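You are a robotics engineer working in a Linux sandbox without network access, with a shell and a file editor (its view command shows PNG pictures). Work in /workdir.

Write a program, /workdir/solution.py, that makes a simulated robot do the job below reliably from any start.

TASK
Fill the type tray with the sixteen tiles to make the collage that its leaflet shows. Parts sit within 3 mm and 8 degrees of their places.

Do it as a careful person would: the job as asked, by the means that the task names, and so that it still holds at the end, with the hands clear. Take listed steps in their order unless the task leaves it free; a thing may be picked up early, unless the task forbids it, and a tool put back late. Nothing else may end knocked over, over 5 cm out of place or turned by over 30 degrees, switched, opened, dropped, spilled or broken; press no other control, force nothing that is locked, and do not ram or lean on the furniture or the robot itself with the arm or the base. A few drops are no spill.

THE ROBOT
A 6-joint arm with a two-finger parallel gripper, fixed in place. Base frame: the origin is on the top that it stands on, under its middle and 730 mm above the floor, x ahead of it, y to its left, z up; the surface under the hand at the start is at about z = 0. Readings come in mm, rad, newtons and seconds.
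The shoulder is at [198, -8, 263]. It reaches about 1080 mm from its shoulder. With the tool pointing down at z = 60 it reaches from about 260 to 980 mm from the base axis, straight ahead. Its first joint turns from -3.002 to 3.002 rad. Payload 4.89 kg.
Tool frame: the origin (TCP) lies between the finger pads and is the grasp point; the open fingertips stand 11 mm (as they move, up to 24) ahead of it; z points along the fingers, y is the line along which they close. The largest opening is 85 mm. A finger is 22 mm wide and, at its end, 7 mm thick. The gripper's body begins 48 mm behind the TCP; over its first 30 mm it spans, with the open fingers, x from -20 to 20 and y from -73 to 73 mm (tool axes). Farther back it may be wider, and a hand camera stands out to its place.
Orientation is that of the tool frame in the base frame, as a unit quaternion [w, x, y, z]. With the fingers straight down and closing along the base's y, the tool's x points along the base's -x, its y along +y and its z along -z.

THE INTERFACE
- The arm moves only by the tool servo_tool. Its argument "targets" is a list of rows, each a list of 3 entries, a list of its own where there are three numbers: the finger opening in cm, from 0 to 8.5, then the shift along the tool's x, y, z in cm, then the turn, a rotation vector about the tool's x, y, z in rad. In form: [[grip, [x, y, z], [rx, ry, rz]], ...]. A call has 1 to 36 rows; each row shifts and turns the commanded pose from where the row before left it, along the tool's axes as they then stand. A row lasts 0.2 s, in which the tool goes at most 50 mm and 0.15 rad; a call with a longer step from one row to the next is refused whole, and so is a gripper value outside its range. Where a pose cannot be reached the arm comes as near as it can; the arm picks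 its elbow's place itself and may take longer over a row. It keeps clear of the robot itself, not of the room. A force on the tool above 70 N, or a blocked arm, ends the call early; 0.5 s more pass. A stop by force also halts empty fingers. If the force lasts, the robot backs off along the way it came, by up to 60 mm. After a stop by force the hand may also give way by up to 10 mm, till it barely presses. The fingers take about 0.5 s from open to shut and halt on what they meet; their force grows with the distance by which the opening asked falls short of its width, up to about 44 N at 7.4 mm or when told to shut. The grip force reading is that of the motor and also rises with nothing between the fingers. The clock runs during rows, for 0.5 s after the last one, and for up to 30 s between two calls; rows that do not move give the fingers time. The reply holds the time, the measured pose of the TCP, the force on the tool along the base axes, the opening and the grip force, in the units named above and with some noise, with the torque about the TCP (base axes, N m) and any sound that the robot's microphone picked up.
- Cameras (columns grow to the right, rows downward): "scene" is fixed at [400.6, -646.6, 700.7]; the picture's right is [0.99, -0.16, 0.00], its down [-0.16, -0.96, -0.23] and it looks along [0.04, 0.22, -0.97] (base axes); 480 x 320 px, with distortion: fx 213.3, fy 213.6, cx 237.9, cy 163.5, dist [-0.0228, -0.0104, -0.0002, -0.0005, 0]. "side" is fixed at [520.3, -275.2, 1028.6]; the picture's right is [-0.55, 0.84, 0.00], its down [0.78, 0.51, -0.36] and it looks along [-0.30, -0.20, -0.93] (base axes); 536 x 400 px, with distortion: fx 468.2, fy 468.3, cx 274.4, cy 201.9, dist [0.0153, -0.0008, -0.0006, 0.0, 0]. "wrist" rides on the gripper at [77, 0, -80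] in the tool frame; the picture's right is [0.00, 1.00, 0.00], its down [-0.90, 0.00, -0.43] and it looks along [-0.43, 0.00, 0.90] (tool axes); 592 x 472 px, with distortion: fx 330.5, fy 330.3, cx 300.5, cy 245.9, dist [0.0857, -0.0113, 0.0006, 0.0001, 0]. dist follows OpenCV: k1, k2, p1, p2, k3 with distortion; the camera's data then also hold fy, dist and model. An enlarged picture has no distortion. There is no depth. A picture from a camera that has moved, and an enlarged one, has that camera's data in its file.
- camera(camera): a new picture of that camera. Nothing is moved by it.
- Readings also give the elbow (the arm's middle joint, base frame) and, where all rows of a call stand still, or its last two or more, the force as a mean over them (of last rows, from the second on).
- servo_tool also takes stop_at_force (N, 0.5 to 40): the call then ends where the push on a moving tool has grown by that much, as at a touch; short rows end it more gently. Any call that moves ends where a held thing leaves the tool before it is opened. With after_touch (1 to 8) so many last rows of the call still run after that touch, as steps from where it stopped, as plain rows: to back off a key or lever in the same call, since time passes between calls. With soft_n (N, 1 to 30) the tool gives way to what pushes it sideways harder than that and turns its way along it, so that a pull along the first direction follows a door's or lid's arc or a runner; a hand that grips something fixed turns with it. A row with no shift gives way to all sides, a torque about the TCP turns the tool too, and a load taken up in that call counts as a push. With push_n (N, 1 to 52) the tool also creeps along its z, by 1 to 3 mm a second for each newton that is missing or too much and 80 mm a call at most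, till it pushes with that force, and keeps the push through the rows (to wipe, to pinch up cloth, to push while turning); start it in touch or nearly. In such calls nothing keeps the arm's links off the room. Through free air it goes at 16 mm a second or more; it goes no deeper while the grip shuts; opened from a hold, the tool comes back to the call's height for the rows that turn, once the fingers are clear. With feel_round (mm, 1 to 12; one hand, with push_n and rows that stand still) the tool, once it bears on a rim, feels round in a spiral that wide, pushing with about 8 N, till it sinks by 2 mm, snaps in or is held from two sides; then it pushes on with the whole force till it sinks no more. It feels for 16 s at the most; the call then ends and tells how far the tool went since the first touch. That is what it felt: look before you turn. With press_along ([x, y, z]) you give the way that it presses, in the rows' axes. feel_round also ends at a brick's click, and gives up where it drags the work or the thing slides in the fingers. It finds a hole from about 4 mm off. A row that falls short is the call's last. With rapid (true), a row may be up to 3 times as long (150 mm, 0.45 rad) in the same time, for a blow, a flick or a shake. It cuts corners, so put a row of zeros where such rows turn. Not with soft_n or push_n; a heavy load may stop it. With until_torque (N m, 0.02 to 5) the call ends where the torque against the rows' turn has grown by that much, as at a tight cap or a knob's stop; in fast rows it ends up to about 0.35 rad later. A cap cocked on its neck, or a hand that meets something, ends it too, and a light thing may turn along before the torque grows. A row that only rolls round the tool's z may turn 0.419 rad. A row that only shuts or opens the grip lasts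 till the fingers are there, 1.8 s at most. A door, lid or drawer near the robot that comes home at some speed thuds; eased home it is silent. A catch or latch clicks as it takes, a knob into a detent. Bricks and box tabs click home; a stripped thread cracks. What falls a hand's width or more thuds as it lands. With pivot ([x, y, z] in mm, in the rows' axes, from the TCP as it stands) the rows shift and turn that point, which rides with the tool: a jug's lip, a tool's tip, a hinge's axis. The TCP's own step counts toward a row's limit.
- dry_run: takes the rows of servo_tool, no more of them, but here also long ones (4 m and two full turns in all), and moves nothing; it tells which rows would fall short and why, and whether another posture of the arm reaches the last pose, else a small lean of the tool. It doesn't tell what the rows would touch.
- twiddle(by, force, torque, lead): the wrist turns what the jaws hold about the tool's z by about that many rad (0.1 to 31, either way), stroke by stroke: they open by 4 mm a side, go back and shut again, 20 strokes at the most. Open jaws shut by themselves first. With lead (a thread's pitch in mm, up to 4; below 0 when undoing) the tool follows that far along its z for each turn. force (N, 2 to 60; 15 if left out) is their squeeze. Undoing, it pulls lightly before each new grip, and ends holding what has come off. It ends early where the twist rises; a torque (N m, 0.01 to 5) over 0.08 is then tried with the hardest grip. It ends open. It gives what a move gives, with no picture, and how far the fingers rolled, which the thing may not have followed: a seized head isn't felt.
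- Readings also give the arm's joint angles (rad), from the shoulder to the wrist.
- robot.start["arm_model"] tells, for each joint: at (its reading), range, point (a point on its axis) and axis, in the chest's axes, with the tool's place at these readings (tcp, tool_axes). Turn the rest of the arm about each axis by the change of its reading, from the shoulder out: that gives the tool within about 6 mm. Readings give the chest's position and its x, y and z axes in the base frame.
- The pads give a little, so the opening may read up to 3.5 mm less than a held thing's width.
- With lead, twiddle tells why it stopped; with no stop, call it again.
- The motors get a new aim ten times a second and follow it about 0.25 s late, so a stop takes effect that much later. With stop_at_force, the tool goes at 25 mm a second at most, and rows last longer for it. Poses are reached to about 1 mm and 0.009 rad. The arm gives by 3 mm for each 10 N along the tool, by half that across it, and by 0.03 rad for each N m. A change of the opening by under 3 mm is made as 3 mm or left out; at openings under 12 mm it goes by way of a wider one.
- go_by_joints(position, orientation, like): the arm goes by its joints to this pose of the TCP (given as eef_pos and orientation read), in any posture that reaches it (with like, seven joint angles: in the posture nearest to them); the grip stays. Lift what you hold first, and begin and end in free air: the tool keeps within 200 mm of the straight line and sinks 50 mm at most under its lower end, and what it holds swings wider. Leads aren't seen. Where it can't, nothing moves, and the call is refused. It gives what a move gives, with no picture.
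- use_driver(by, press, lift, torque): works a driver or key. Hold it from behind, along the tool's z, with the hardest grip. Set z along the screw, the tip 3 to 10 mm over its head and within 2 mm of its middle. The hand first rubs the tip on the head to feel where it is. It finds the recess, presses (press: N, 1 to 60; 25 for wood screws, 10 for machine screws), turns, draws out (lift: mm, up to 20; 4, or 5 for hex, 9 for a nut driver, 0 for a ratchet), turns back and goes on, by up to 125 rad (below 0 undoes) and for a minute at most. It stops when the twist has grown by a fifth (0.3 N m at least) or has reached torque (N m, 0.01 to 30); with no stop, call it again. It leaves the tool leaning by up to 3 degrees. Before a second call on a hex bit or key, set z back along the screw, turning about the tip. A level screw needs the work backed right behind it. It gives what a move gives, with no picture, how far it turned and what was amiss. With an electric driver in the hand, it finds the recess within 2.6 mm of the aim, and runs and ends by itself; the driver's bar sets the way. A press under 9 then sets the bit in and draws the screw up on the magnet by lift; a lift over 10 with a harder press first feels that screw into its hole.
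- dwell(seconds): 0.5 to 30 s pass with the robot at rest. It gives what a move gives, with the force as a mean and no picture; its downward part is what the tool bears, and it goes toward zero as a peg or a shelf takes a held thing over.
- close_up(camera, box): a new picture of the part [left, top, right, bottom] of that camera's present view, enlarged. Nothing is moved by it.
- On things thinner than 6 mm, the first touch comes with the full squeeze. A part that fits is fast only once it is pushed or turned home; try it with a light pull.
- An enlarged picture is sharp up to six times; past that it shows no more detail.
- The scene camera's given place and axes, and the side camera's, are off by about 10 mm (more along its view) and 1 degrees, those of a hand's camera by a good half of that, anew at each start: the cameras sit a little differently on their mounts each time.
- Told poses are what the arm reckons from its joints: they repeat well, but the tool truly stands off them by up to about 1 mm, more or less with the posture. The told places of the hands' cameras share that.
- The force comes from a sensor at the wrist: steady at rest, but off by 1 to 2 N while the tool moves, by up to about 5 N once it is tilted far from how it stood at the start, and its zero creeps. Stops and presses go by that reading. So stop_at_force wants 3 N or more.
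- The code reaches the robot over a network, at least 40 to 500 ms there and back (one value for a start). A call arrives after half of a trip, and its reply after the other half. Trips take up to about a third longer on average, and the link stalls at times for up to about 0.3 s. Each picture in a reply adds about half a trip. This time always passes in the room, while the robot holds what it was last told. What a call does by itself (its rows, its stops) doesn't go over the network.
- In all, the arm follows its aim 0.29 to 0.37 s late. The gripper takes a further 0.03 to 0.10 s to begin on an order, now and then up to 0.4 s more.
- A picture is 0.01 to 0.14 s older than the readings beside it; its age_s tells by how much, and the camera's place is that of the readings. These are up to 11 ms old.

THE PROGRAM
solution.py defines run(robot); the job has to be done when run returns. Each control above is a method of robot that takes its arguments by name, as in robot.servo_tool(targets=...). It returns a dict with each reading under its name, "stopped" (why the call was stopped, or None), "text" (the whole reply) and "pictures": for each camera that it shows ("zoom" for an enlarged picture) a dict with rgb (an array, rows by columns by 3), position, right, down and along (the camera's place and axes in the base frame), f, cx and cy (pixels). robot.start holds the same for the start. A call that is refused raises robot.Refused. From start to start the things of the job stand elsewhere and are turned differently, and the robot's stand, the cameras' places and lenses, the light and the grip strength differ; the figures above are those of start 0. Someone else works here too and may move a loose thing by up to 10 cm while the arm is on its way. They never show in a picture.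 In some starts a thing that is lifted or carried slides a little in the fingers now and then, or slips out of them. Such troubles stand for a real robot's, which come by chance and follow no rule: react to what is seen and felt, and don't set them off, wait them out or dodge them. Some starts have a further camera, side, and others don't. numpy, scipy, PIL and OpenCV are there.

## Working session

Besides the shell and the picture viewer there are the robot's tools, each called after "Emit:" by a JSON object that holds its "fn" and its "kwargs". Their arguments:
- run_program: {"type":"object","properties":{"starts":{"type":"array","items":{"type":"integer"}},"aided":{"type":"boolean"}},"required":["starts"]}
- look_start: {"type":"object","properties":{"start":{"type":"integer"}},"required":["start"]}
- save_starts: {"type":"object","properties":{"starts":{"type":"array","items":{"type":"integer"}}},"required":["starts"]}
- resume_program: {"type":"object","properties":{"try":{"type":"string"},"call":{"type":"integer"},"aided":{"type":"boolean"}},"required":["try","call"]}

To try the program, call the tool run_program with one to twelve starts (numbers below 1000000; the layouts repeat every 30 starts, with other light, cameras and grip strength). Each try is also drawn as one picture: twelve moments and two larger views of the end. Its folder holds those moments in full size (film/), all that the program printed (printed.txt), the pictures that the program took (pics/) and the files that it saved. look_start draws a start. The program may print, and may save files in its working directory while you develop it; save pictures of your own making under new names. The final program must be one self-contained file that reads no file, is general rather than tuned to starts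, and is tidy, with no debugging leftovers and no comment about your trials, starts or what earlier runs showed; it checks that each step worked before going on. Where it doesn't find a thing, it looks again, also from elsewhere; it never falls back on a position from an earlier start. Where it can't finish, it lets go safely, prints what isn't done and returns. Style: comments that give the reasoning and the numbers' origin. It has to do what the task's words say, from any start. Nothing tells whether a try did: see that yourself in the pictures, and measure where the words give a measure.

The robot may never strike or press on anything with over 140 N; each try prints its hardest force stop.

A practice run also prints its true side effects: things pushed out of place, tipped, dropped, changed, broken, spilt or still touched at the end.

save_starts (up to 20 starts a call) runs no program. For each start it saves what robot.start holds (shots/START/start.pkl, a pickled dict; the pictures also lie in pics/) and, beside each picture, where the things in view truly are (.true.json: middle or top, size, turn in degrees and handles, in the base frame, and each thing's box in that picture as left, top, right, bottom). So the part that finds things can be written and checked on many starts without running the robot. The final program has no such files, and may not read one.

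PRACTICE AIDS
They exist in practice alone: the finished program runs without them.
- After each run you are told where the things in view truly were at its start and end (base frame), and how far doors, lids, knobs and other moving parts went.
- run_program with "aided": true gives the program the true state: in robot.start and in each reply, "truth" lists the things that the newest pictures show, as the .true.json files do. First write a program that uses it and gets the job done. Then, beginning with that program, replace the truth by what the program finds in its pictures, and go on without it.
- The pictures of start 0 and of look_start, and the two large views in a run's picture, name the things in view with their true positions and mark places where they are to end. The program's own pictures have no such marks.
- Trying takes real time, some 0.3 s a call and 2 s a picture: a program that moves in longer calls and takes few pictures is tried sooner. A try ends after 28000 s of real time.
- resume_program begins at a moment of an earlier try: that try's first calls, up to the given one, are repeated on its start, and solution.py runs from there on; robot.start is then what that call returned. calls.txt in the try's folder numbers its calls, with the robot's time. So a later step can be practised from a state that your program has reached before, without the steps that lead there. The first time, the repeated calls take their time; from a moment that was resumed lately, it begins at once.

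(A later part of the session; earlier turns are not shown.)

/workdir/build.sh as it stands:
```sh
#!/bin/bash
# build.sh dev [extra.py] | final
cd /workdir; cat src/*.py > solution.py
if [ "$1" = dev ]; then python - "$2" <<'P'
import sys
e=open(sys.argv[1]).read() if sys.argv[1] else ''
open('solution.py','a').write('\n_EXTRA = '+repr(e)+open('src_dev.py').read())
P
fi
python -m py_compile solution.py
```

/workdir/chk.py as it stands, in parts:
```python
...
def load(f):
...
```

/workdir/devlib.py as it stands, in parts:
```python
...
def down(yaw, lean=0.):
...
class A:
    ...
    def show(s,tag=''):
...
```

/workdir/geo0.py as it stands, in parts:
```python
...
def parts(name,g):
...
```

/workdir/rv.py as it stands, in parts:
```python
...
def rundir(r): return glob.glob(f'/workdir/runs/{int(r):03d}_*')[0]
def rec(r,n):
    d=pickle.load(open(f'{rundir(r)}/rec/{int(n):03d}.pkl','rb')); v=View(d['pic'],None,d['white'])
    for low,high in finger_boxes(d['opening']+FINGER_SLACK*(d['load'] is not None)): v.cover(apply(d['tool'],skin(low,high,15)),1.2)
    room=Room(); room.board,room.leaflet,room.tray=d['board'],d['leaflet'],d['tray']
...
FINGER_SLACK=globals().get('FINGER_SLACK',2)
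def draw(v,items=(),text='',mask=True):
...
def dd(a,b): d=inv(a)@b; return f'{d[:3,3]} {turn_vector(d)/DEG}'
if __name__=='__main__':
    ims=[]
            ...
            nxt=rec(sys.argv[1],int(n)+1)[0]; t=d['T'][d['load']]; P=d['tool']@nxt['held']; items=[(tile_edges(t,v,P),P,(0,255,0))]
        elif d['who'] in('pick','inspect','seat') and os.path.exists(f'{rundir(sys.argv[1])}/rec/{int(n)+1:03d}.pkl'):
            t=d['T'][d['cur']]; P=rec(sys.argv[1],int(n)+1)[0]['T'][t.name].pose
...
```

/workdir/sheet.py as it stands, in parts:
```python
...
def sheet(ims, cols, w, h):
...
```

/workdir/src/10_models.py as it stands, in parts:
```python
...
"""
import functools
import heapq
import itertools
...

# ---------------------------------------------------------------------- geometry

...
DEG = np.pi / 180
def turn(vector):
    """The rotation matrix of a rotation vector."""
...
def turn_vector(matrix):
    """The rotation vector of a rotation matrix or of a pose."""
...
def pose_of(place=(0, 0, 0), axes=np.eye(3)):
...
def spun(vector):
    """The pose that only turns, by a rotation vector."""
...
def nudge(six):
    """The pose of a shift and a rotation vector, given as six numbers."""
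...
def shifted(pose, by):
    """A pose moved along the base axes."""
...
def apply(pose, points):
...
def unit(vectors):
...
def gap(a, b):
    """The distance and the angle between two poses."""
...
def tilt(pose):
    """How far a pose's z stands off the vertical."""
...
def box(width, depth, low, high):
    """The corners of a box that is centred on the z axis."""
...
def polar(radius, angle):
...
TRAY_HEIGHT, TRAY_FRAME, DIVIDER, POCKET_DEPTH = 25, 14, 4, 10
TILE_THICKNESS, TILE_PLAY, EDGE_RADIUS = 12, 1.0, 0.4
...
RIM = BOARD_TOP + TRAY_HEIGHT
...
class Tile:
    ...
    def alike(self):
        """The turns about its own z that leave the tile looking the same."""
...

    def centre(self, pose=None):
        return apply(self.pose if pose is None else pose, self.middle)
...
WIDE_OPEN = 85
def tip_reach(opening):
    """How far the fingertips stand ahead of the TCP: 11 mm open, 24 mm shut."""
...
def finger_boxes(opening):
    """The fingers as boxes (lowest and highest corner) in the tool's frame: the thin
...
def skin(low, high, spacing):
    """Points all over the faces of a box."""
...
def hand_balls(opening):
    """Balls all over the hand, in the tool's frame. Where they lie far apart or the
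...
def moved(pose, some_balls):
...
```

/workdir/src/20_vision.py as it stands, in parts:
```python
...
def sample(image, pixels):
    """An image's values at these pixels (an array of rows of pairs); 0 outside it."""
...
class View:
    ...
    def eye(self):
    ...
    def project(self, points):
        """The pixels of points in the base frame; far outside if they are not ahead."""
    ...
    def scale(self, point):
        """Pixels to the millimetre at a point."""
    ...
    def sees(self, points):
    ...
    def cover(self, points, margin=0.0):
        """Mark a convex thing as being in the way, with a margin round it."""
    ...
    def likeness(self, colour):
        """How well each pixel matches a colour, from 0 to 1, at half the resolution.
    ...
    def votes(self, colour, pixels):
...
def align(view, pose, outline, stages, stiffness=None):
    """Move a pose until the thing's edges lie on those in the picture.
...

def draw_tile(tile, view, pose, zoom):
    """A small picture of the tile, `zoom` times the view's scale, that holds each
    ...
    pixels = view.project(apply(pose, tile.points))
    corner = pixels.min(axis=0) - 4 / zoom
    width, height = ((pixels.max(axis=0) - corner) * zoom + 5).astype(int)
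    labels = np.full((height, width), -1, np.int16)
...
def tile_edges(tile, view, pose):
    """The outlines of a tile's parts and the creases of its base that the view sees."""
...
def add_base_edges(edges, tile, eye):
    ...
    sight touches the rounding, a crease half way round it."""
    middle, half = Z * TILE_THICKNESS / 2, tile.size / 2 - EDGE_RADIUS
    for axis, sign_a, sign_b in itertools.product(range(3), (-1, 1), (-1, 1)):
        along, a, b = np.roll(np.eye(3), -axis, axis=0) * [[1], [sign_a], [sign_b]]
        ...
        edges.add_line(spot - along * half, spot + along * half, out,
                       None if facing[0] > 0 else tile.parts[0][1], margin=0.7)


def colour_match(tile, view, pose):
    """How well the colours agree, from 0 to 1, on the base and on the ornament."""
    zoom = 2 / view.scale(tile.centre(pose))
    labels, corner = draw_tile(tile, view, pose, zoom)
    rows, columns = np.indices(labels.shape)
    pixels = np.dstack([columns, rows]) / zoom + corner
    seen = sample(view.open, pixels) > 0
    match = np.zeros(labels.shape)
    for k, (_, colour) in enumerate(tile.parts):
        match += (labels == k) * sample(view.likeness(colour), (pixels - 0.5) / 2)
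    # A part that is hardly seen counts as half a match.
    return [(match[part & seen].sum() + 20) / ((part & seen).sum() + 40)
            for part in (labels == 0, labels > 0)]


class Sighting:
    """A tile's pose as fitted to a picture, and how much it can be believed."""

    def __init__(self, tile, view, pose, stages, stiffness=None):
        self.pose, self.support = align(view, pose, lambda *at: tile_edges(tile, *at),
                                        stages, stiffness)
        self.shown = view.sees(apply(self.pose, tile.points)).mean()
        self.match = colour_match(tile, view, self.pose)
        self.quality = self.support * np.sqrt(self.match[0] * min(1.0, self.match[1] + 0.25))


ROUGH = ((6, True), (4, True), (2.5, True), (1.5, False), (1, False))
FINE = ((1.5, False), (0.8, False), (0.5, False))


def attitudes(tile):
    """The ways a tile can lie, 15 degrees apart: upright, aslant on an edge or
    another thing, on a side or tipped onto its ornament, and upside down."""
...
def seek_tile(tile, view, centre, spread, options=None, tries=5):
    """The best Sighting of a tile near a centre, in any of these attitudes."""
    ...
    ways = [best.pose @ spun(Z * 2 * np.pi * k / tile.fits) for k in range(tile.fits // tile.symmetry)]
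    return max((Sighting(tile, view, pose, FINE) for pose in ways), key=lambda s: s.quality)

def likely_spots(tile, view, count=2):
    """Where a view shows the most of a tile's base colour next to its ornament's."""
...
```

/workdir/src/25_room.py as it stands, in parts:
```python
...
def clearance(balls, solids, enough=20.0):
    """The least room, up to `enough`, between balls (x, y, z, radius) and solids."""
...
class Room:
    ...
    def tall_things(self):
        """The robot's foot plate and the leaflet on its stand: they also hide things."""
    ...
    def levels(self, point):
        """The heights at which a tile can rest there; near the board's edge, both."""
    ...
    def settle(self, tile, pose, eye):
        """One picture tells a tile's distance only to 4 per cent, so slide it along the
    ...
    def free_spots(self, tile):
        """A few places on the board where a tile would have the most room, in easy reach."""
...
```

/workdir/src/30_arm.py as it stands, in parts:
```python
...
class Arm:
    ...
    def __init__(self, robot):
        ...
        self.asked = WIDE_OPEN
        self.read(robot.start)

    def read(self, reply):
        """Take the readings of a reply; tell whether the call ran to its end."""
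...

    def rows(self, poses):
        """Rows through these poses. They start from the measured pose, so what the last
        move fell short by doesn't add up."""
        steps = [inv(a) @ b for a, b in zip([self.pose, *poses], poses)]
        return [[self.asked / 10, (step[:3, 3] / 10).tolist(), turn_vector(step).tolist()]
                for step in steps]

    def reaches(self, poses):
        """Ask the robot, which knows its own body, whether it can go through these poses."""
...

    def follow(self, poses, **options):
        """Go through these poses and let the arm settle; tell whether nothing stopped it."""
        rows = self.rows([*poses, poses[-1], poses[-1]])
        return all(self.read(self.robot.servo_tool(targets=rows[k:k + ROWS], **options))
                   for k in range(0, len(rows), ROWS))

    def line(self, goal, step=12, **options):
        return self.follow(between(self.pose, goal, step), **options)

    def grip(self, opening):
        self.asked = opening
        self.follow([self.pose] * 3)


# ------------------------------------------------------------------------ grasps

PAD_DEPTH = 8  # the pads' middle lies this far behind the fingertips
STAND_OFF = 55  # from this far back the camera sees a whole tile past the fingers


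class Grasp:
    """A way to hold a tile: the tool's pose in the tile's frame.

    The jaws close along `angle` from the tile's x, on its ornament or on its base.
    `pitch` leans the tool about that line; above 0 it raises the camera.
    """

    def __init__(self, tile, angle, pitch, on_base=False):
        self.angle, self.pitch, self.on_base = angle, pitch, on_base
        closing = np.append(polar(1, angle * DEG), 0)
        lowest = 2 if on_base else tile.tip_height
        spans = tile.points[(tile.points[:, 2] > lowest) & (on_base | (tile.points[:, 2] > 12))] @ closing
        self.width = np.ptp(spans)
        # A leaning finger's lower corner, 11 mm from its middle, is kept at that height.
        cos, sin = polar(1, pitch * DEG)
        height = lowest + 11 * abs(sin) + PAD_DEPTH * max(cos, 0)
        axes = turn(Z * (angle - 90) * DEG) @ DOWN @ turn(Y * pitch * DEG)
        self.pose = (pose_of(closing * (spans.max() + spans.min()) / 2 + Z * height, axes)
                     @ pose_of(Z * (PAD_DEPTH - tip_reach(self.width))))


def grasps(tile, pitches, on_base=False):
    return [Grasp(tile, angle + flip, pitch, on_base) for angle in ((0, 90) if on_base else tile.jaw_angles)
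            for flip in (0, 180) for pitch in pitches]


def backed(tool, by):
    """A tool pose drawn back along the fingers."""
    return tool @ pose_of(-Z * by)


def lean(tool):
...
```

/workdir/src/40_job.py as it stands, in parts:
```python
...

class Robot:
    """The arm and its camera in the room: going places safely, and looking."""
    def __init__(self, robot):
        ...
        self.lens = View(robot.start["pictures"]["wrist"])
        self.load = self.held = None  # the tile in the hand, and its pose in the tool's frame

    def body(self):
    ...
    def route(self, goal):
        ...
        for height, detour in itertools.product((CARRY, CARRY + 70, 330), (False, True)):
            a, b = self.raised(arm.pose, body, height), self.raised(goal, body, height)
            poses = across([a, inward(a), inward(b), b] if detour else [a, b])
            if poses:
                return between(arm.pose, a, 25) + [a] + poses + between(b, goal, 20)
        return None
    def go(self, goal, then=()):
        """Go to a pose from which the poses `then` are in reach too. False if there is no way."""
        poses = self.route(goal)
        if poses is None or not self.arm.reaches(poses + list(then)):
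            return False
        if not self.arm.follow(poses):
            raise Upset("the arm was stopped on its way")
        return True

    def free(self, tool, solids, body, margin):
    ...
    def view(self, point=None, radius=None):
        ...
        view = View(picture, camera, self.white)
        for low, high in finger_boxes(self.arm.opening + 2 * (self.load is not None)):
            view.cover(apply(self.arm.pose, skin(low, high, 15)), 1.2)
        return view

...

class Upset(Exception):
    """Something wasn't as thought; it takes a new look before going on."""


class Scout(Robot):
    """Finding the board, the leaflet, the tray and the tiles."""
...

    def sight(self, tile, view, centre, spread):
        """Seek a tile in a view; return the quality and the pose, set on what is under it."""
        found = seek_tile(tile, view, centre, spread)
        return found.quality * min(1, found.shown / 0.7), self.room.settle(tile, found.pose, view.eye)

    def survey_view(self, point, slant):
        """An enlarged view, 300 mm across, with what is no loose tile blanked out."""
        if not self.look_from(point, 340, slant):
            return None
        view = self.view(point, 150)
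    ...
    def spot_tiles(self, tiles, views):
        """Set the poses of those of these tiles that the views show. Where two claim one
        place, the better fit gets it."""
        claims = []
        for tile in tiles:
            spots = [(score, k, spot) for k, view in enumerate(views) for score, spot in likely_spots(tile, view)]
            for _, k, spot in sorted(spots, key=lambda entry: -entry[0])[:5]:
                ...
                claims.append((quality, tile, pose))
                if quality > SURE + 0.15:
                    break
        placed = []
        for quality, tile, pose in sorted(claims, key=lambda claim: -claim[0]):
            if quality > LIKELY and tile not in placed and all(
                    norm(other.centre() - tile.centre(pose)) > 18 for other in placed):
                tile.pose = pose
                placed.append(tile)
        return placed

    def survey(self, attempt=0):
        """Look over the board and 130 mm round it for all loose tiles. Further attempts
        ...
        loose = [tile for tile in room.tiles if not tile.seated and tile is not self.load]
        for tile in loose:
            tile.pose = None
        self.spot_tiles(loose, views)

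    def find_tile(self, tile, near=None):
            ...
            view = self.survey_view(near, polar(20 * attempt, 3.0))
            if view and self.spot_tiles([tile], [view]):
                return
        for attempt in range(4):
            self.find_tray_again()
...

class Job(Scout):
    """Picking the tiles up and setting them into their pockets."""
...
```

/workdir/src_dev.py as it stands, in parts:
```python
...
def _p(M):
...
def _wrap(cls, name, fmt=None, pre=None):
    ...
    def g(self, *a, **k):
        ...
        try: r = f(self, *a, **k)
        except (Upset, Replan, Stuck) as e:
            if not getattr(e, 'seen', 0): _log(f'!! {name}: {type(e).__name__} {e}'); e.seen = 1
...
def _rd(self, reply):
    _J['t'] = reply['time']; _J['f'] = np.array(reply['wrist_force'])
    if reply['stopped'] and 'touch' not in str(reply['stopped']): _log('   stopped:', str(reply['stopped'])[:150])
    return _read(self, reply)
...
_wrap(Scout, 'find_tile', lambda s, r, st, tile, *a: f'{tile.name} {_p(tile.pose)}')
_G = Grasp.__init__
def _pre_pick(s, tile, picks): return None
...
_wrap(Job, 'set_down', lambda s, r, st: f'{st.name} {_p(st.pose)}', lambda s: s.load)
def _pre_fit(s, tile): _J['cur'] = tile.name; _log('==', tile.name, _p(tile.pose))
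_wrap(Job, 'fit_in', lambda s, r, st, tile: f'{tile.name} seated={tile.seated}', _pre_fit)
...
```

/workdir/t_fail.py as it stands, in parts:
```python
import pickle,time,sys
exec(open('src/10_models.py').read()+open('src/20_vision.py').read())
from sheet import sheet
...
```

View /workdir/v/a.png

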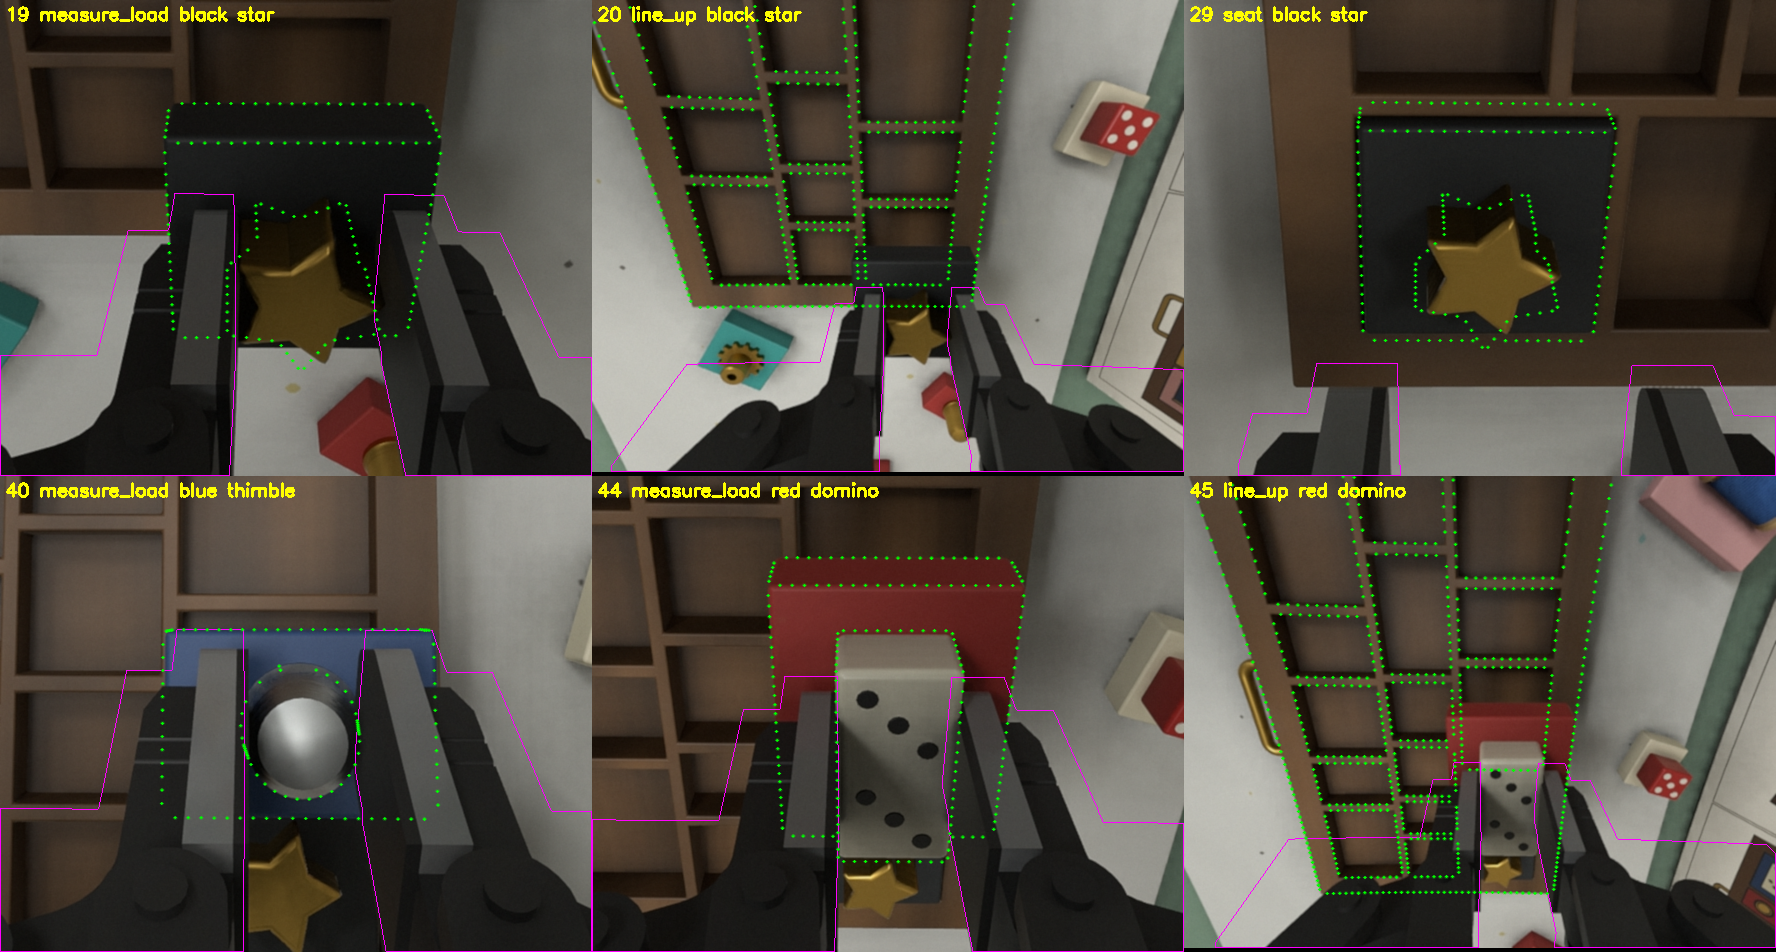

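```bash
cd /workdir && python - <<'E'
def edit(path, pairs):
    s=open(path).read()
    for a,b in pairs:
        if isinstance(a,tuple):
            i=s.index(a[0]); j=s.index(a[1],i) if a[1] else len(s); s=s[:i]+b+s[j:]
        else:
            assert s.count(a)==1,(path,a,s.count(a)); s=s.replace(a,b)
    open(path,'w').write(s)
open('ed.py','w').write('''def edit(path, pairs):
    path='/workdir/'+path; s=open(path).read()
    for a,b in pairs:
        if isinstance(a,tuple):
            i=s.index(a[0]); j=s.index(a[1],i) if a[1] else len(s); s=s[:i]+b+s[j:]
        else:
            assert s.count(a)==1,(path,a,s.count(a)); s=s.replace(a,b)
    open(path,'w').write(s)
''')
edit('src/10_models.py',[
("import functools\n","import copy\nimport functools\n"),
("    def centre(self, pose=None):",'''    def nearest(self, pose, other, ways=None):
        """The one of a pose's look-alikes, or of so many turns of it, that is nearest another."""
        ways = ways or self.symmetry
        return min((pose @ spun(Z * 2 * np.pi * k / ways) for k in range(ways)),
                   key=lambda turned: gap(turned, other)[1])

    def sunk(self):
        """The tile as it shows when it is down in a pocket."""
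        tile = copy.copy(self)
        base = box(*self.size[:2], POCKET_DEPTH - 0.8, TILE_THICKNESS)  # a little shows in the gap
        tile.parts = [(base, self.parts[0][1])] + self.parts[1:]
        tile.points = np.vstack([points for points, _ in tile.parts])
        return tile

    def centre(self, pose=None):'''),
])
edit('src/20_vision.py',[
("    middle, half = Z * TILE_THICKNESS / 2, tile.size / 2 - EDGE_RADIUS\n",
 "    corners, colour = tile.parts[0]\n    middle, half = corners.mean(axis=0), np.ptp(corners, axis=0) / 2 - EDGE_RADIUS\n"),
("None if facing[0] > 0 else tile.parts[0][1], margin=0.7)","None if facing[0] > 0 else colour, margin=0.7)"),
("    corner = pixels.min(axis=0) - 4 / zoom\n    width, height = ((pixels.max(axis=0) - corner) * zoom + 5).astype(int)",
 "    corner = pixels.min(axis=0) - border / zoom\n    width, height = ((pixels.max(axis=0) - corner) * zoom + border + 1).astype(int)"),
("def draw_tile(tile, view, pose, zoom):","def draw_tile(tile, view, pose, zoom, border=4):"),
(("def colour_match","ROUGH = "),'''def colour_match(tile, view, pose):
    """How well the colours agree, from 0 to 1, on the base and on the ornament; and how
    much of the base's colour goes on 1.5 to 4 mm past the outline, as on a larger thing."""
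    zoom = 2 / view.scale(tile.centre(pose))
    labels, corner = draw_tile(tile, view, pose, zoom, border=9)
    rows, columns = np.indices(labels.shape)
    pixels = np.dstack([columns, rows]) / zoom + corner
    seen = sample(view.open, pixels) > 0
    match = np.zeros(labels.shape)
    for k, (_, colour) in enumerate(tile.parts):
        match += (labels == k) * sample(view.likeness(colour), (pixels - 0.5) / 2)
    # A part that is hardly seen counts as half a match.
    base, top = ((match[part & seen].sum() + 20) / ((part & seen).sum() + 40)
                 for part in (labels == 0, labels > 0))
    away = cv2.distanceTransform((labels < 0).astype(np.uint8), cv2.DIST_L2, 3)
    ring = seen & (away > 3) & (away < 8)
    return base, top, (view.votes(tile.parts[0][1], pixels)[ring] > 0.3).sum() / (ring.sum() + 40)


class Sighting:
    """A tile's pose as fitted to a picture, and how much it can be believed."""

    def __init__(self, tile, view, pose, stages, stiffness=None):
        self.pose, self.support = align(view, pose, lambda *at: tile_edges(tile, *at),
                                        stages, stiffness)
        self.shown = view.sees(apply(self.pose, tile.points)).mean()
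        self.base, self.top, self.spill = colour_match(tile, view, self.pose)
        self.quality = (self.support * np.sqrt(self.base) * min(1.0, self.top + 0.35)
                        * max(0.0, 1 - 1.5 * self.spill))


'''),
("    return max((Sighting(tile, view, pose, FINE) for pose in ways), key=lambda s: s.quality)",
 "    return max((Sighting(tile, view, pose, FINE) for pose in ways), key=lambda s: s.support + s.base + s.top)"),
])
edit('src/30_arm.py',[
("        self.read(robot.start)\n","        self.read(robot.start)\n        self.aim = self.pose  # the pose that the motors were last told\n"),
(("    def rows(self","    def reaches"),'''    def rows(self, poses):
        steps = [inv(a) @ b for a, b in zip([self.aim, *poses], poses)]
        return [[self.asked / 10, (step[:3, 3] / 10).tolist(), turn_vector(step).tolist()]
                for step in steps]

'''),
(("    def follow(self","# ------------------------------------------------------------------------ grasps"),'''    def follow(self, poses, **options):
        """Go through these poses and let the arm settle; tell whether nothing stopped it."""
        rows = self.rows([*poses, poses[-1]])
        done = all(self.read(self.robot.servo_tool(targets=rows[k:k + ROWS], **options))
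                   for k in range(0, len(rows), ROWS))
        aim = poses[-1] if done else min(
            [self.aim, *poses], key=lambda pose: np.dot(gap(pose, self.pose), (1, 200)))
        # Rows add up, so the aim is reckoned along. The joints stick, which scatters the
        # tool about its aim by half a millimetre; chasing that would only widen the scatter.
        error = np.append((inv(aim) @ self.pose)[:3, 3], turn_vector(inv(aim) @ self.pose))
        scatter = np.repeat((0.6, 0.007), 3)
        self.aim = aim @ nudge(error - 0.8 * np.clip(error, -scatter, scatter))
        return done

    def lines(self, *legs, **options):
        """Go straight to one pose after another; each leg is a pose and the mm of a row."""
        poses = [self.aim]
        for goal, step in legs:
            poses += between(poses[-1], goal, step)
        return self.follow(poses[1:], **options)

    def grip(self, opening):
        self.asked = opening
        self.follow([self.aim] * 2)


'''),
(("class Grasp:","def backed"),'''class Grasp:
    """A way to hold a tile: the tool's pose in the tile's frame.

    The jaws close along `angle` from the tile's x, on its ornament or on its base, and
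    `pitch` leans the tool about that line; above 0 it raises the camera. On the base
    they take the middle or, `shallow`, the end that is towards the hand.
    """

    def __init__(self, tile, angle, pitch, on_base=False, shallow=False):
        self.angle, self.pitch, self.on_base, self.shallow = angle, pitch, on_base, shallow
        lowest = 2 if on_base else tile.tip_height
        axes = turn(Z * (angle - 90) * DEG) @ DOWN
        spans = np.vstack([points for points, _ in tile.parts if points[:, 2].max() > lowest + 1]) @ axes
        low, high = spans.min(axis=0), spans.max(axis=0)
        self.width = high[1] - low[1]
        # A leaning finger's lower corner, 11 mm from its middle, is kept at that height.
        cos, sin = polar(1, pitch * DEG)
        height = lowest + 11 * abs(sin) + PAD_DEPTH * max(cos, 0)
        spot = axes @ (shallow * np.sign(sin) * (low[0] + 2), (low[1] + high[1]) / 2, -height)
        self.pose = (pose_of(spot, axes @ turn(Y * pitch * DEG))
                     @ pose_of(Z * (PAD_DEPTH - tip_reach(self.width))))


def grasps(tile, pitches, on_base=False, shallow=False):
    angles = (0, 90) if on_base else tile.jaw_angles
    return [Grasp(tile, angle + flip, pitch, on_base, shallow)
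            for angle in angles for flip in (0, 180) for pitch in pitches]


'''),
])
s=open('src/40_job.py').read()
s=s[:s.index("class Job(Scout):")]
open('src/40_job.py','w').write(s)
edit('src/40_job.py',[
(("# ------------------------","class Robot:"),'''# ------------------------------------------------------------- moving and looking

CARRY = RIM + 40  # the lowest height to travel at: ornaments stand up to 29 mm over the rim
SURE, LIKELY = 0.55, 0.3  # Sighting qualities; a wrong tile or pose mostly stays under 0.25


class Upset(Exception):
    """Something isn't as it was thought to be; it takes a new look before going on."""


class Stuck(Exception):
    """The job can't go on."""


'''),
(("class Upset(Exception):\n    \"\"\"Something wasn't","class Scout"),""),
("        self.load = self.held = None  # the tile in the hand, and its pose in the tool's frame\n",
 '''        # The tile in the hand, its pose in the tool's frame, and its width between the pads.
        self.load = self.held = self.width = None

    def holding(self):
        """Whether the opening is that of the grasp; the pads give by up to 3.5 mm."""
        return -6 < self.arm.opening - self.width < 4

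    def check_load(self):
        if self.load is not None and not self.holding():
            raise Upset("the tile has slipped out")
'''),
("self.raised(arm.pose, body, height)","self.raised(arm.aim, body, height)"),
("between(arm.pose, a, 25)","between(arm.aim, a, 25)"),
("        poses = self.route(goal)\n","        self.check_load()\n        poses = self.route(goal)\n"),
('''on its way")
        return True''','''on its way")
        self.check_load()
        return True'''),
('''        for low, high in finger_boxes(self.arm.opening + 2 * (self.load is not None)):
            view.cover(apply(self.arm.pose, skin(low, high, 15)), 1.2)
''','''        for low, high in finger_boxes(self.arm.opening):  # they look 2 mm shorter than they feel
            view.cover(apply(backed(self.arm.pose, 2), skin(low, high, 15)), 1.0)
'''),
(("    def sight(self","    def survey_view"),'''    def sight(self, tile, view, centre, spread):
        """Seek a tile in a view; return the quality and the pose, set on what is under it."""
        found = [seek_tile(tile, view, centre, spread)]
        if RIM in self.room.levels(centre):
            found.append(seek_tile(tile.sunk(), view, centre, spread, attitudes(tile)[:24 // tile.fits]))
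        best = max(found, key=lambda sighting: sighting.quality)
        return best.quality * min(1, best.shown / 0.7), self.room.settle(tile, best.pose, view.eye)

'''),
(("        placed = []\n","    def survey(self"),'''        for quality, tile, pose in sorted(claims, key=lambda claim: -claim[0]):
            crowded = any(norm(other.centre() - tile.centre(pose)) < 0.4 * (min(other.size[:2]) + min(tile.size[:2]))
                          for other in self.room.tiles if other.pose is not None and other is not self.load)
            if tile.pose is None and quality > (SURE if crowded else LIKELY):
                tile.pose = pose

'''),
('''        """Set the poses of those of these tiles that the views show. Where two claim one
        place, the better fit gets it."""
        claims = []
        for tile in tiles:
''','''        """Set the poses of these tiles to what the views show, or to None. A part of one
        tile can pass for another, so it takes a sure fit to claim a place that is taken."""
        claims = []
        for tile in tiles:
            tile.pose = None
'''),
("                if quality > SURE + 0.15:","                if quality > SURE + 0.05:"),
('''        for tile in loose:
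            tile.pose = None
''',''),
('''            if view and self.spot_tiles([tile], [view]):
                return
''','''            self.spot_tiles([tile], [view] if view else [])
            if tile.pose is not None:
                return
'''),
])
E
cat > src/50_job.py <<'E'
# ----------------------------------------------------------- picking and placing

RELEASE = 5  # the fingers open by so much to let go; less than 3 mm isn't done reliably
# Stiffnesses for align: a tile that is roughly as it was gripped, and one flat in its pocket.
HELD = (0.01, 0.01, 0.01, 10, 10, 10)
SEATED = (0.01, 0.01, 100, 3e4, 3e4, 3)


class Handler(Scout):
    """Taking a tile, and setting it into its pocket or down on the board."""

    def room_cost(self, tool, opening, solids):
        """The cost of the fingers coming down to a pose: 0 with 2.5 mm to spare."""
        body = hand_balls(opening)
        room = min(clearance(moved(backed(tool, by), body), solids) for by in (0, 12, 28, STAND_OFF))
        return np.inf if room < 0.5 else 2 * max(0, 2.5 - room)

    def pick_cost(self, tool, grasp, solids):
        """The cost of a pick, and the opening for it: the wider, the more it forgives."""
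        cost, opening = min((self.room_cost(tool, grasp.width + spare, solids) + price, grasp.width + spare)
                            for spare, price in ((20, 0), (12, 1), (7, 3)))
        if cost < np.inf and not all(self.free(pose, solids, hand_balls(opening), 0) for pose in (
                tool, backed(tool, STAND_OFF), shifted(tool, Z * CARRY))):
            cost = np.inf
        return cost, opening

    def place_cost(self, tool, width, solids):
        """The cost of bringing a tile of this width to a pose, and of letting go there."""
        cost = self.room_cost(tool, width + RELEASE, solids)
        return cost if cost < np.inf and self.free(tool, solids, hand_balls(width), 0) else np.inf

    def direct_picks(self, tile):
        """Picks, best first, after which the tile can go straight into its pocket."""
        solids, options = self.room.solids(without=tile), []
        for grasp in grasps(tile, (0, 10, -10, 20, -20, 30, -30)):
            # The camera sees a held tile best with the tool upright; and as the rows fill from
            # the back and from the right, it sees the most pockets from the left.
            cost = (grasp.pitch / 15) ** 2 + {90: 0, 270: 0.7, 180: 1, 0: 1.5}.get(grasp.angle, 2.2)
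            for spin in tile.alike():
                slant = lean(tile.pose @ spin @ grasp.pose)
                if slant < 65 * DEG:
                    options.append((cost + 0.3 * (slant / (20 * DEG)) ** 2, (grasp, spin)))

        @functools.cache
        def seat_cost(grasp):
            return self.place_cost(self.room.tray @ tile.seat @ grasp.pose, grasp.width, solids)

        def extra(option):
            grasp, spin = option
            if seat_cost(grasp) == np.inf:
                return np.inf
            return seat_cost(grasp) + self.pick_cost(tile.pose @ spin @ grasp.pose, grasp, solids)[0]

        return cheapest_first(options, extra)

    def relay_picks(self, tile):
        """Picks, best first, to set a tile down elsewhere: the nearer the tool is to the
        tile's own upright, the more upright the tile can be set down."""
        solids, every = self.room.solids(without=tile), range(-170, 181, 10)
        choice = grasps(tile, every, True) + grasps(tile, every, True, True) + grasps(tile, range(-90, 91, 10))
        options = [(abs(grasp.pitch) / 10 + lean(tile.pose @ grasp.pose) / (25 * DEG)
                    + 1.5 * (not grasp.on_base) + grasp.shallow, (grasp, np.eye(4)))
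                   for grasp in choice if lean(tile.pose @ grasp.pose) < 70 * DEG]
        return cheapest_first(options, lambda option: self.pick_cost(
            tile.pose @ option[0].pose, option[0], solids)[0])

    def approach(self, tile, picks):
        """Bring the open fingers to stand off from a tile. Returns the grasp, or None."""
        solids = self.room.solids(without=tile)
        for grasp, spin in itertools.islice(picks, 8):
            tool = tile.pose @ spin @ grasp.pose
            self.arm.asked = self.pick_cost(tool, grasp, solids)[1]
            if self.go(backed(tool, STAND_OFF), then=[tool, shifted(tool, Z * CARRY)]):
                tile.pose = tile.pose @ spin
                return grasp
        return None

    def take(self, tile, grasp):
        """Grip and lift a tile. It may have been moved meanwhile, so a last look comes first;
        False if that calls for another plan."""
        arm, planned = self.arm, tile.pose
        quality, pose = self.sight(tile, self.view(tile.centre(), tile.radius + 18), tile.centre(), 16)
        if quality < LIKELY:
            raise Upset("the tile is not where it was")
        tile.pose = tile.nearest(pose, planned)
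        distance, angle = gap(tile.pose, planned)
        tool = tile.pose @ grasp.pose
        if distance > 12 or angle > 15 * DEG or self.room_cost(
                tool, arm.asked, self.room.solids(without=tile)) == np.inf:
            return False
        arm.lines((backed(tool, 36), 10))
        if not arm.lines((tool, 5), stop_at_force=5):
            # Fingertips that land on the base are less than 3 mm short, and grip all the same.
            if gap(arm.pose, tool)[0] > 3:
                arm.lines((backed(arm.aim, STAND_OFF), 10))
                raise Upset("the fingers met something")
            arm.lines((backed(arm.aim, 1.5), 1))
        arm.grip(0)
        self.load, self.held, self.width = tile, inv(grasp.pose), grasp.width
        if not self.holding():
            self.let_go()
            raise Upset("the grip did not take")
        arm.lines((shifted(arm.aim, Z * 16), 5))
        return True

    def let_go(self):
        """Open a little and draw back along the fingers."""
        arm, tile = self.arm, self.load
        tile.pose, self.load = arm.pose @ self.held, None
        arm.grip(min(max(arm.opening, self.width) + RELEASE, WIDE_OPEN))
        arm.lines((backed(arm.aim, 15), 5), (backed(arm.aim, STAND_OFF), 14))

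    def measure_load(self):
        """Measure how the tile sits in the fingers, where it may have slid or swung."""
        tile, tool = self.load, self.arm.pose
        expected = tool @ self.held
        view = self.view(tile.centre(expected), tile.radius + 8)
        found = Sighting(tile, view, expected, ROUGH[1:] + FINE[1:], HELD)
        if found.quality < SURE:
            swings = [turn(tool[:3, 1] * swing * DEG) @ turn(tool[:3, 2] * roll * DEG) @ expected[:3, :3]
                      for swing in range(-60, 61, 12) for roll in (-15, 0, 15)]
            other = seek_tile(tile, view, tile.centre(expected), 12, swings)
            found = other if other.quality > found.quality + 0.08 else found
        if found.quality > LIKELY:
            self.held = inv(tool) @ tile.nearest(found.pose, expected, tile.fits)
        return found.quality > LIKELY

    def over_pocket(self, height):
        """The tool's pose that has the held tile's underside this high over its pocket's rim."""
        return self.room.tray @ pose_of(Z * (POCKET_DEPTH + height)) @ self.load.seat @ inv(self.held)

    def line_up(self):
        """Hover over the pocket, and measure tray and tile from that one pose: the errors of
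        the arm and of the camera's mount then cancel. False if the tile can't go in so."""
        for _ in range(4):
            if not self.go(self.over_pocket(CARRY - RIM), then=[self.over_pocket(-POCKET_DEPTH)]):
                return False
            if not self.track_tray(self.view()):
                self.find_tray_again()
                continue
            if not self.measure_load() or self.place_cost(
                    self.over_pocket(-POCKET_DEPTH), self.width, self.room.solids(without=self.load)) == np.inf:
                return False
            distance, angle = gap(self.arm.pose, self.over_pocket(CARRY - RIM))
            if distance < 8 and angle < 6 * DEG:
                return True
        return False

    def depth(self):
        """How far the held tile's underside is below the rim."""
        return -apply(inv(self.room.tray) @ self.arm.pose, self.held[:3, 3])[2]

    def lower_in(self):
        """Lower the held tile into its pocket by feel; tell whether it went in.

        A stop takes effect 0.25 s late, so the rows near the rim are short. Brushing a wall
        is enough for the first stop; a firmer push then takes the tile on to the floor.
        """
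        arm, floor = self.arm, self.over_pocket(-POCKET_DEPTH - 0.5)
        arm.lines((self.over_pocket(30), 5), (self.over_pocket(3), 5), (floor, 1.2), stop_at_force=5)
        if -1.5 < self.depth() < POCKET_DEPTH - 2:
            arm.lines((floor, 1.2), stop_at_force=12)
        self.check_load()
        return self.depth() > POCKET_DEPTH - 3

    def seat(self):
        """Set the held tile into its pocket. False, still holding it, if it won't go in."""
        for _ in range(4):
            if not self.line_up():
                return False
            if self.lower_in():
                self.let_go()
                return True
            self.arm.lines((shifted(self.arm.aim, Z * 12), 4))
        return False

    def set_down(self):
        """Set the held tile down on a free spot, as upright as the hand can get it.

        Let go within 25 degrees of upright, a tile rights itself. If that is out of reach it
        is laid on its side with its ornament towards the robot, for another turn.
        """
        tile, arm = self.load, self.arm
        solids, options = self.room.solids(without=tile), []
        hinge = unit(np.cross(self.held[:3, 2], -Z) + 1e-3 * Y) @ self.held[:3, :3]  # in the tile's frame
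        for k, spot in enumerate(self.room.free_spots(tile)):
            for tip, heading in itertools.product((0, 12, 25, 95), range(0, 360, 30)):
                pose = spun(Z * heading * DEG) @ spun(-hinge * tip * DEG)
                lowest = apply(pose, tile.points)[:, 2].min()
                pose = shifted(pose, spot - tile.centre(pose) * (1, 1, 0) - Z * lowest)
                away = pose[:3, 2] @ unit(spot) if tip > 90 else 0
                tool = pose @ inv(self.held)
                options.append((k / 2 + tip / 6 + lean(tool) / (30 * DEG) + 3 * away
                                + gap(tool, arm.pose)[1] / 6, tool))
        places = cheapest_first(options, lambda tool: self.place_cost(tool, self.width, solids))
        for tool in itertools.islice(places, 12):
            if self.go(shifted(tool, Z * 45), then=[tool, backed(tool, STAND_OFF)]):
                arm.lines((shifted(tool, Z * 8), 5), (shifted(tool, -Z * 6), 1.5), stop_at_force=4)
                self.let_go()
                return
        raise Stuck(f"there is no place to set the {tile.name} tile down")


# ----------------------------------------------------------------------- the job


class Job(Handler):
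    """The tiles one after another, with what it takes when a step doesn't work."""

    def sits(self, tile, view):
        """Whether a view shows the tile down in its pocket, and turned as in the leaflet. One
        on the rim stands 10 mm higher, which a slanting view shows as a shift of several mm."""
        seat = self.room.tray @ tile.seat
        ways = [Sighting(tile.sunk(), view, seat @ spun(Z * 2 * np.pi * k / tile.fits), FINE, SEATED)
                for k in range(tile.fits // tile.symmetry)]
        scores = [way.support + way.base + way.top for way in ways]
        distance, angle = gap(ways[0].pose, seat)
        return ways[0].quality > LIKELY and distance < 2 and angle < 4 * DEG and scores[0] > max(scores) - 0.05

    def confirm(self, tile, from_here=False):
        """Look whether a tile sits: from where the hand is, if asked, then from two sides."""
        point = apply(self.room.tray @ tile.seat, tile.middle)
        tile.seated = from_here and self.sits(tile, self.view(point, tile.radius + 10))
        for heading in (-90, 180):
            slant = self.room.tray[:2, :2] @ polar(22, heading * DEG)
            if not tile.seated and self.look_from(point, 200, slant, off_axis=18):
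                tile.seated = self.track_tray(self.view()) and self.sits(tile, self.view(point, tile.radius + 10))
        if tile.seated:
            tile.pose = self.room.tray @ tile.seat

    def relay(self, tile):
        """Move a tile to a free spot and look how it lies there. False if it can't be taken."""
        grasp = self.approach(tile, self.relay_picks(tile))
        if grasp and self.take(tile, grasp):
            self.arm.lines((self.raised(self.arm.aim, self.body(), CARRY), 15))
            self.check_load()
            self.measure_load()
            self.set_down()
            self.inspect(tile)
        return grasp is not None

    def make_room(self, tile, attempt):
        """No grasp suits a tile. Look again, and every other time move its nearest neighbour."""
        others = [other for other in self.room.tiles
                  if other is not tile and other.pose is not None and not other.seated]
        for other in sorted(others, key=lambda other: norm(other.centre() - tile.centre()))[:3 * (attempt % 2)]:
            if norm(other.centre() - tile.centre()) < 130 and self.relay(other):
                break
        self.inspect(tile, attempt)

    def recover(self, tile, thorough):
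        """After an upset: set down what is still held, and find out anew how things lie."""
        if self.load is not None and self.holding():
            self.set_down()
        elif self.load is not None:
            fallen, self.load = self.load, None
            self.arm.grip(self.width + RELEASE)
            self.find_tile(fallen, np.append(self.arm.pose[:2, 3], RIM))
        if thorough:
            self.find_tray_again()
            self.survey()
        if tile.pose is not None:
            self.inspect(tile)

    def step(self, tile, attempt):
        """Do the next thing that brings a tile nearer to its pocket."""
        if tile.pose is None:
            self.find_tile(tile)
        seat = self.room.tray @ tile.seat
        if gap(tile.nearest(tile.pose, seat), seat) < (3, 0) and attempt % 2:
            self.confirm(tile)
            if tile.seated:
                return
        grasp = self.approach(tile, self.direct_picks(tile))
        if grasp is None:
            if not self.relay(tile):
                self.make_room(tile, attempt)
        elif self.take(tile, grasp):
            if self.seat():
                self.confirm(tile, from_here=True)
            else:
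                self.set_down()
            if not tile.seated:
                self.inspect(tile, attempt)

    def fit_in(self, tile):
        """Get one tile into its pocket, with as many new looks and grips as it takes."""
        upsets, pending = 0, False
        for attempt in range(16):
            try:
                if pending:
                    self.recover(tile, thorough=upsets % 3 == 2)
                    pending = False
                self.step(tile, attempt)
            except Upset:
                upsets, pending = upsets + 1, True
            if tile.seated:
                return
        raise Stuck(f"the {tile.name} tile does not get into its pocket")

    def review(self):
        """Look over the full tray, half by half; a tile in doubt gets a look of its own."""
        room, doubtful = self.room, list(self.room.tiles)
        self.find_tray_again()
        for side in (1, -1):
            point = apply(room.tray, X * side * 58)
            if self.look_from(point, 260, room.tray[:2, :2] @ (-side * 20, -10), off_axis=15):
                view = self.view(point, 82)
                doubtful = [tile for tile in doubtful if tile.pocket[0] * side < 0 or not self.sits(tile, view)]
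        for tile in doubtful:
            self.confirm(tile)
            if not tile.seated:
                self.inspect(tile)

    def work(self):
        self.find_room()
        self.survey()
        for _ in range(3):
            for tile in self.room.tiles:
                if not tile.seated:
                    self.fit_in(tile)
            self.review()
            if all(tile.seated for tile in self.room.tiles):
                return

    def stand_clear(self):
        """Leave nothing in the hand, and the hand well above everything."""
        arm = self.arm
        if self.load is not None and self.holding():
            try:
                self.set_down()
            except (Stuck, Upset):
                arm.lines((shifted(arm.aim, -Z * arm.aim[2, 3]), 3), stop_at_force=4)
                self.let_go()
        self.load = None
        arm.lines((self.raised(arm.aim, self.body(), CARRY + 70), 20))
        arm.grip(WIDE_OPEN)


def run(robot):
    job = Job(robot)
    try:
        job.work()
    except (Stuck, Upset, robot.Refused) as reason:
        print(f"Stopped: {reason}.")
    job.stand_clear()
    left = [tile.name for tile in job.room.tiles if not tile.seated]
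    print("Not in the tray: " + ", ".join(left) if left else "All sixteen tiles sit in the tray.")
E
python - <<'E'
exec(open('/workdir/ed.py').read())
edit('src_dev.py',[
("except (Upset, Replan, Stuck) as e","except (Upset, Stuck) as e"),
("'touch' not in str(reply['stopped'])","'as much as was asked' not in str(reply['stopped'])"),
(("_G = Grasp","def _pre_fit"),'''def _Si(self, *a, **k): _S(self, *a, **k); _J.setdefault('ss', []).append(self)
Sighting.__init__ = _Si
def _q(s): return f'q{s.quality:.2f}(s{s.support:.2f} b{s.base:.2f} t{s.top:.2f} x{s.spill:.2f})'
def _clr(*a, **k): _J['ss'] = []
def _d(a, b): d = inv(a) @ b; return f'{d[:3,3]} {turn_vector(d)/DEG}'
_wrap(Handler, 'approach', lambda s, r, st, tile, picks: 'None' if r is None else f'{tile.name} ang {r.angle} pitch {r.pitch} base {r.on_base:d}{r.shallow:d} spare {s.arm.asked-r.width:.0f} lean {lean(s.arm.pose)/DEG:.0f}')
_wrap(Handler, 'take', lambda s, r, st, tile, g: f'{r} ' + (f'w {s.width:.1f} open {s.arm.opening:.1f}' if r else ''))
_wrap(Handler, 'measure_load', lambda s, r, st: f'#{_J["n"]} {r} {_q(_J["ss"][0])} ' + (f'best {max(x.quality for x in _J["ss"]):.2f} ' if len(_J["ss"]) > 1 else '') + f'd {_d(st, s.held)}', lambda s: _clr() or s.held)
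def _rel(s): return _d(s.room.tray @ s.load.seat, s.arm.pose @ s.held)
def _dep(s, r, st): _J.setdefault('dep', []).append(round(r, 1)); return ''
_wrap(Handler, 'depth', _dep)
_wrap(Handler, 'lower_in', lambda s, r, st: f'{r} first {_J["dep"][0]} {_rel(s)} F {_J["f"]}', lambda s: _J.update(dep=[]))
_wrap(Job, 'sits', lambda s, r, st, tile, v: f'#{_J["n"]} {tile.name} {r} {_q(_J["ss"][0])} {_d(s.room.tray@tile.seat, _J["ss"][0].pose)[:22]} ' + (str([round(float(x.support+x.base+x.top), 2) for x in _J["ss"]]) if len(_J["ss"]) > 1 else ''), _clr)
_wrap(Handler, 'set_down', lambda s, r, st: f'{st.name} {_p(st.pose)}', lambda s: s.load)
_ERR = open('err.txt', 'w'); _fo = Arm.follow
def _follow(self, poses, **k):
    r = _fo(self, poses, **k); print(int(r), len(poses), *(self.pose - poses[-1])[:3, 3].round(2), *(turn_vector(self.pose @ inv(poses[-1])) / DEG).round(2), file=_ERR, flush=True); return r
Arm.follow = _follow
'''),
])
edit('rv.py',[("    for low,high in finger_boxes(d['opening']+FINGER_SLACK*(d['load'] is not None)): v.cover(apply(d['tool'],skin(low,high,15)),1.2)","    for low,high in finger_boxes(d['opening']): v.cover(apply(backed(d['tool'],2),skin(low,high,15)),1.0)"),
("('pick','inspect','seat')","('take','inspect','confirm')")])
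E
cat > t_survey.py <<'E'
from rv import *
def truth(start):
    T={}
    for f in glob.glob(f'/workdir/shots/{start%30}/pics/*.true.json'):
        for t in json.load(open(f))['things']: T[t['name'].replace(' tile','')]=t
    return T
def bbc(t,pose):
    return apply(pose,(t.points.min(0)+t.points.max(0))/2)
if __name__=='__main__':
  for r in sys.argv[1:]:
    start=int(rundir(r).split('start')[-1]); T=truth(start); views=[]; n=1
    while len(views)<8:
        d,v=rec(r,n); n+=1
        if d['who']=='survey_view':
            for p in d['room'].tall_things(): v.cover(p)
            views.append(v); room=d['room']
    J=Scout.__new__(Scout); J.room=room; J.load=None; claims=[]; f=J.sight
    def g(tile,*a):
        q,p=f(tile,*a); claims.append((tile,q,p)); return q,p
    J.sight=g; t0=time.time(); J.spot_tiles(room.tiles,views); good=[];bad=[];out=[]
    for t,q,p in claims:
        if t.name in T: (good if norm(bbc(t,p)-T[t.name]['centre'])<15 else bad).append((round(q,2),t.name))
    for t in room.tiles:
        if t.pose is None: out.append(f'MISSING {t.name}')
        elif t.name in T:
            e=bbc(t,t.pose)-T[t.name]['centre']; dt=tilt(t.pose)/DEG-T[t.name]['tilt']
            if norm(e)>4 or abs(dt)>8: out.append(f"{t.name} {e.round(0)} tilt {tilt(t.pose)/DEG:.0f}/{T[t.name]['tilt']}")
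    best={}
    for q,n_ in good: best[n_]=max(q,best.get(n_,0))
    print(r,start,f'{time.time()-t0:.0f}s worst good',sorted((float(q),n_) for n_,q in best.items())[:3],'top bad',[(float(q),n_) for q,n_ in sorted(bad)[-2:]],out)
E
./build.sh dev && python t_survey.py 9
```

```text
9 0 15s worst good [(0.5, 'blue thimble'), (0.59, 'cream cog'), (0.6, 'cream die')] top bad [(0.58, 'blue thimble'), (0.59, 'blue thimble')] ['blue thimble [-31. 530.  -5.] tilt 66/25']
```

```bash
cd /workdir && cat > t_dbg.py <<'E'
from rv import *
r,name=sys.argv[1],sys.argv[2]; ims=[]; views=[]; n=int(sys.argv[3]) if len(sys.argv)>3 else 1
while len(views)<8:
    d,v=rec(r,n); n+=1
    if d['who']=='survey_view':
        for p in d['room'].tall_things(): v.cover(p)
        views.append(v)
t=d['T'][name]
spots=[(sc,k,sp) for k,v in enumerate(views) for sc,sp in likely_spots(t,v)]
for sc,k,sp in sorted(spots,key=lambda e:-e[0])[:6]:
    v=views[k]; s=seek_tile(t,v,sp,22); im=draw(v,[(tile_edges(t,v,s.pose),s.pose,(0,255,0))]); c=v.project(sp).astype(int)
    im=cv2.copyMakeBorder(im,80,80,80,80,0)[c[1]:c[1]+160,c[0]:c[0]+160]; im=cv2.resize(im,None,fx=3,fy=3,interpolation=cv2.INTER_CUBIC)
    cv2.putText(im,f'{sc:.3f} q{s.quality:.2f} s{s.support:.2f} b{s.base:.2f} t{s.top:.2f} x{s.spill:.2f}',(4,20),0,.6,(0,255,255),2); ims.append(im); print(sp,s.pose[:3,3],tilt(s.pose)/DEG,s.shown)
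cv2.imwrite('v/a.png',sheet(ims,3,480,480))
E
python t_dbg.py 9 'blue thimble'
```

```text
[ 189.82 -834.77   26.  ] [ 188.53 -825.17   10.92] 28.53975235961912 1.0
[ 158.08 -304.73   26.  ] [ 157.88 -282.64   20.76] 66.21210575714036 0.5569620253164557
[ 175.7  -806.37   26.  ] [ 188.54 -825.18   10.94] 28.517274459031633 1.0
[ 182.62 -293.09   26.  ] [ 157.9  -282.89   20.32] 66.27388289327813 0.5569620253164557
[ 162.29 -309.46   26.  ] [ 163.51 -308.44   13.38] 4.037196058445109 1.0
[ 394.23 -269.94   26.  ] [ 389.18 -329.8    32.2 ] 118.0034973401666 0.25316455696202533
```

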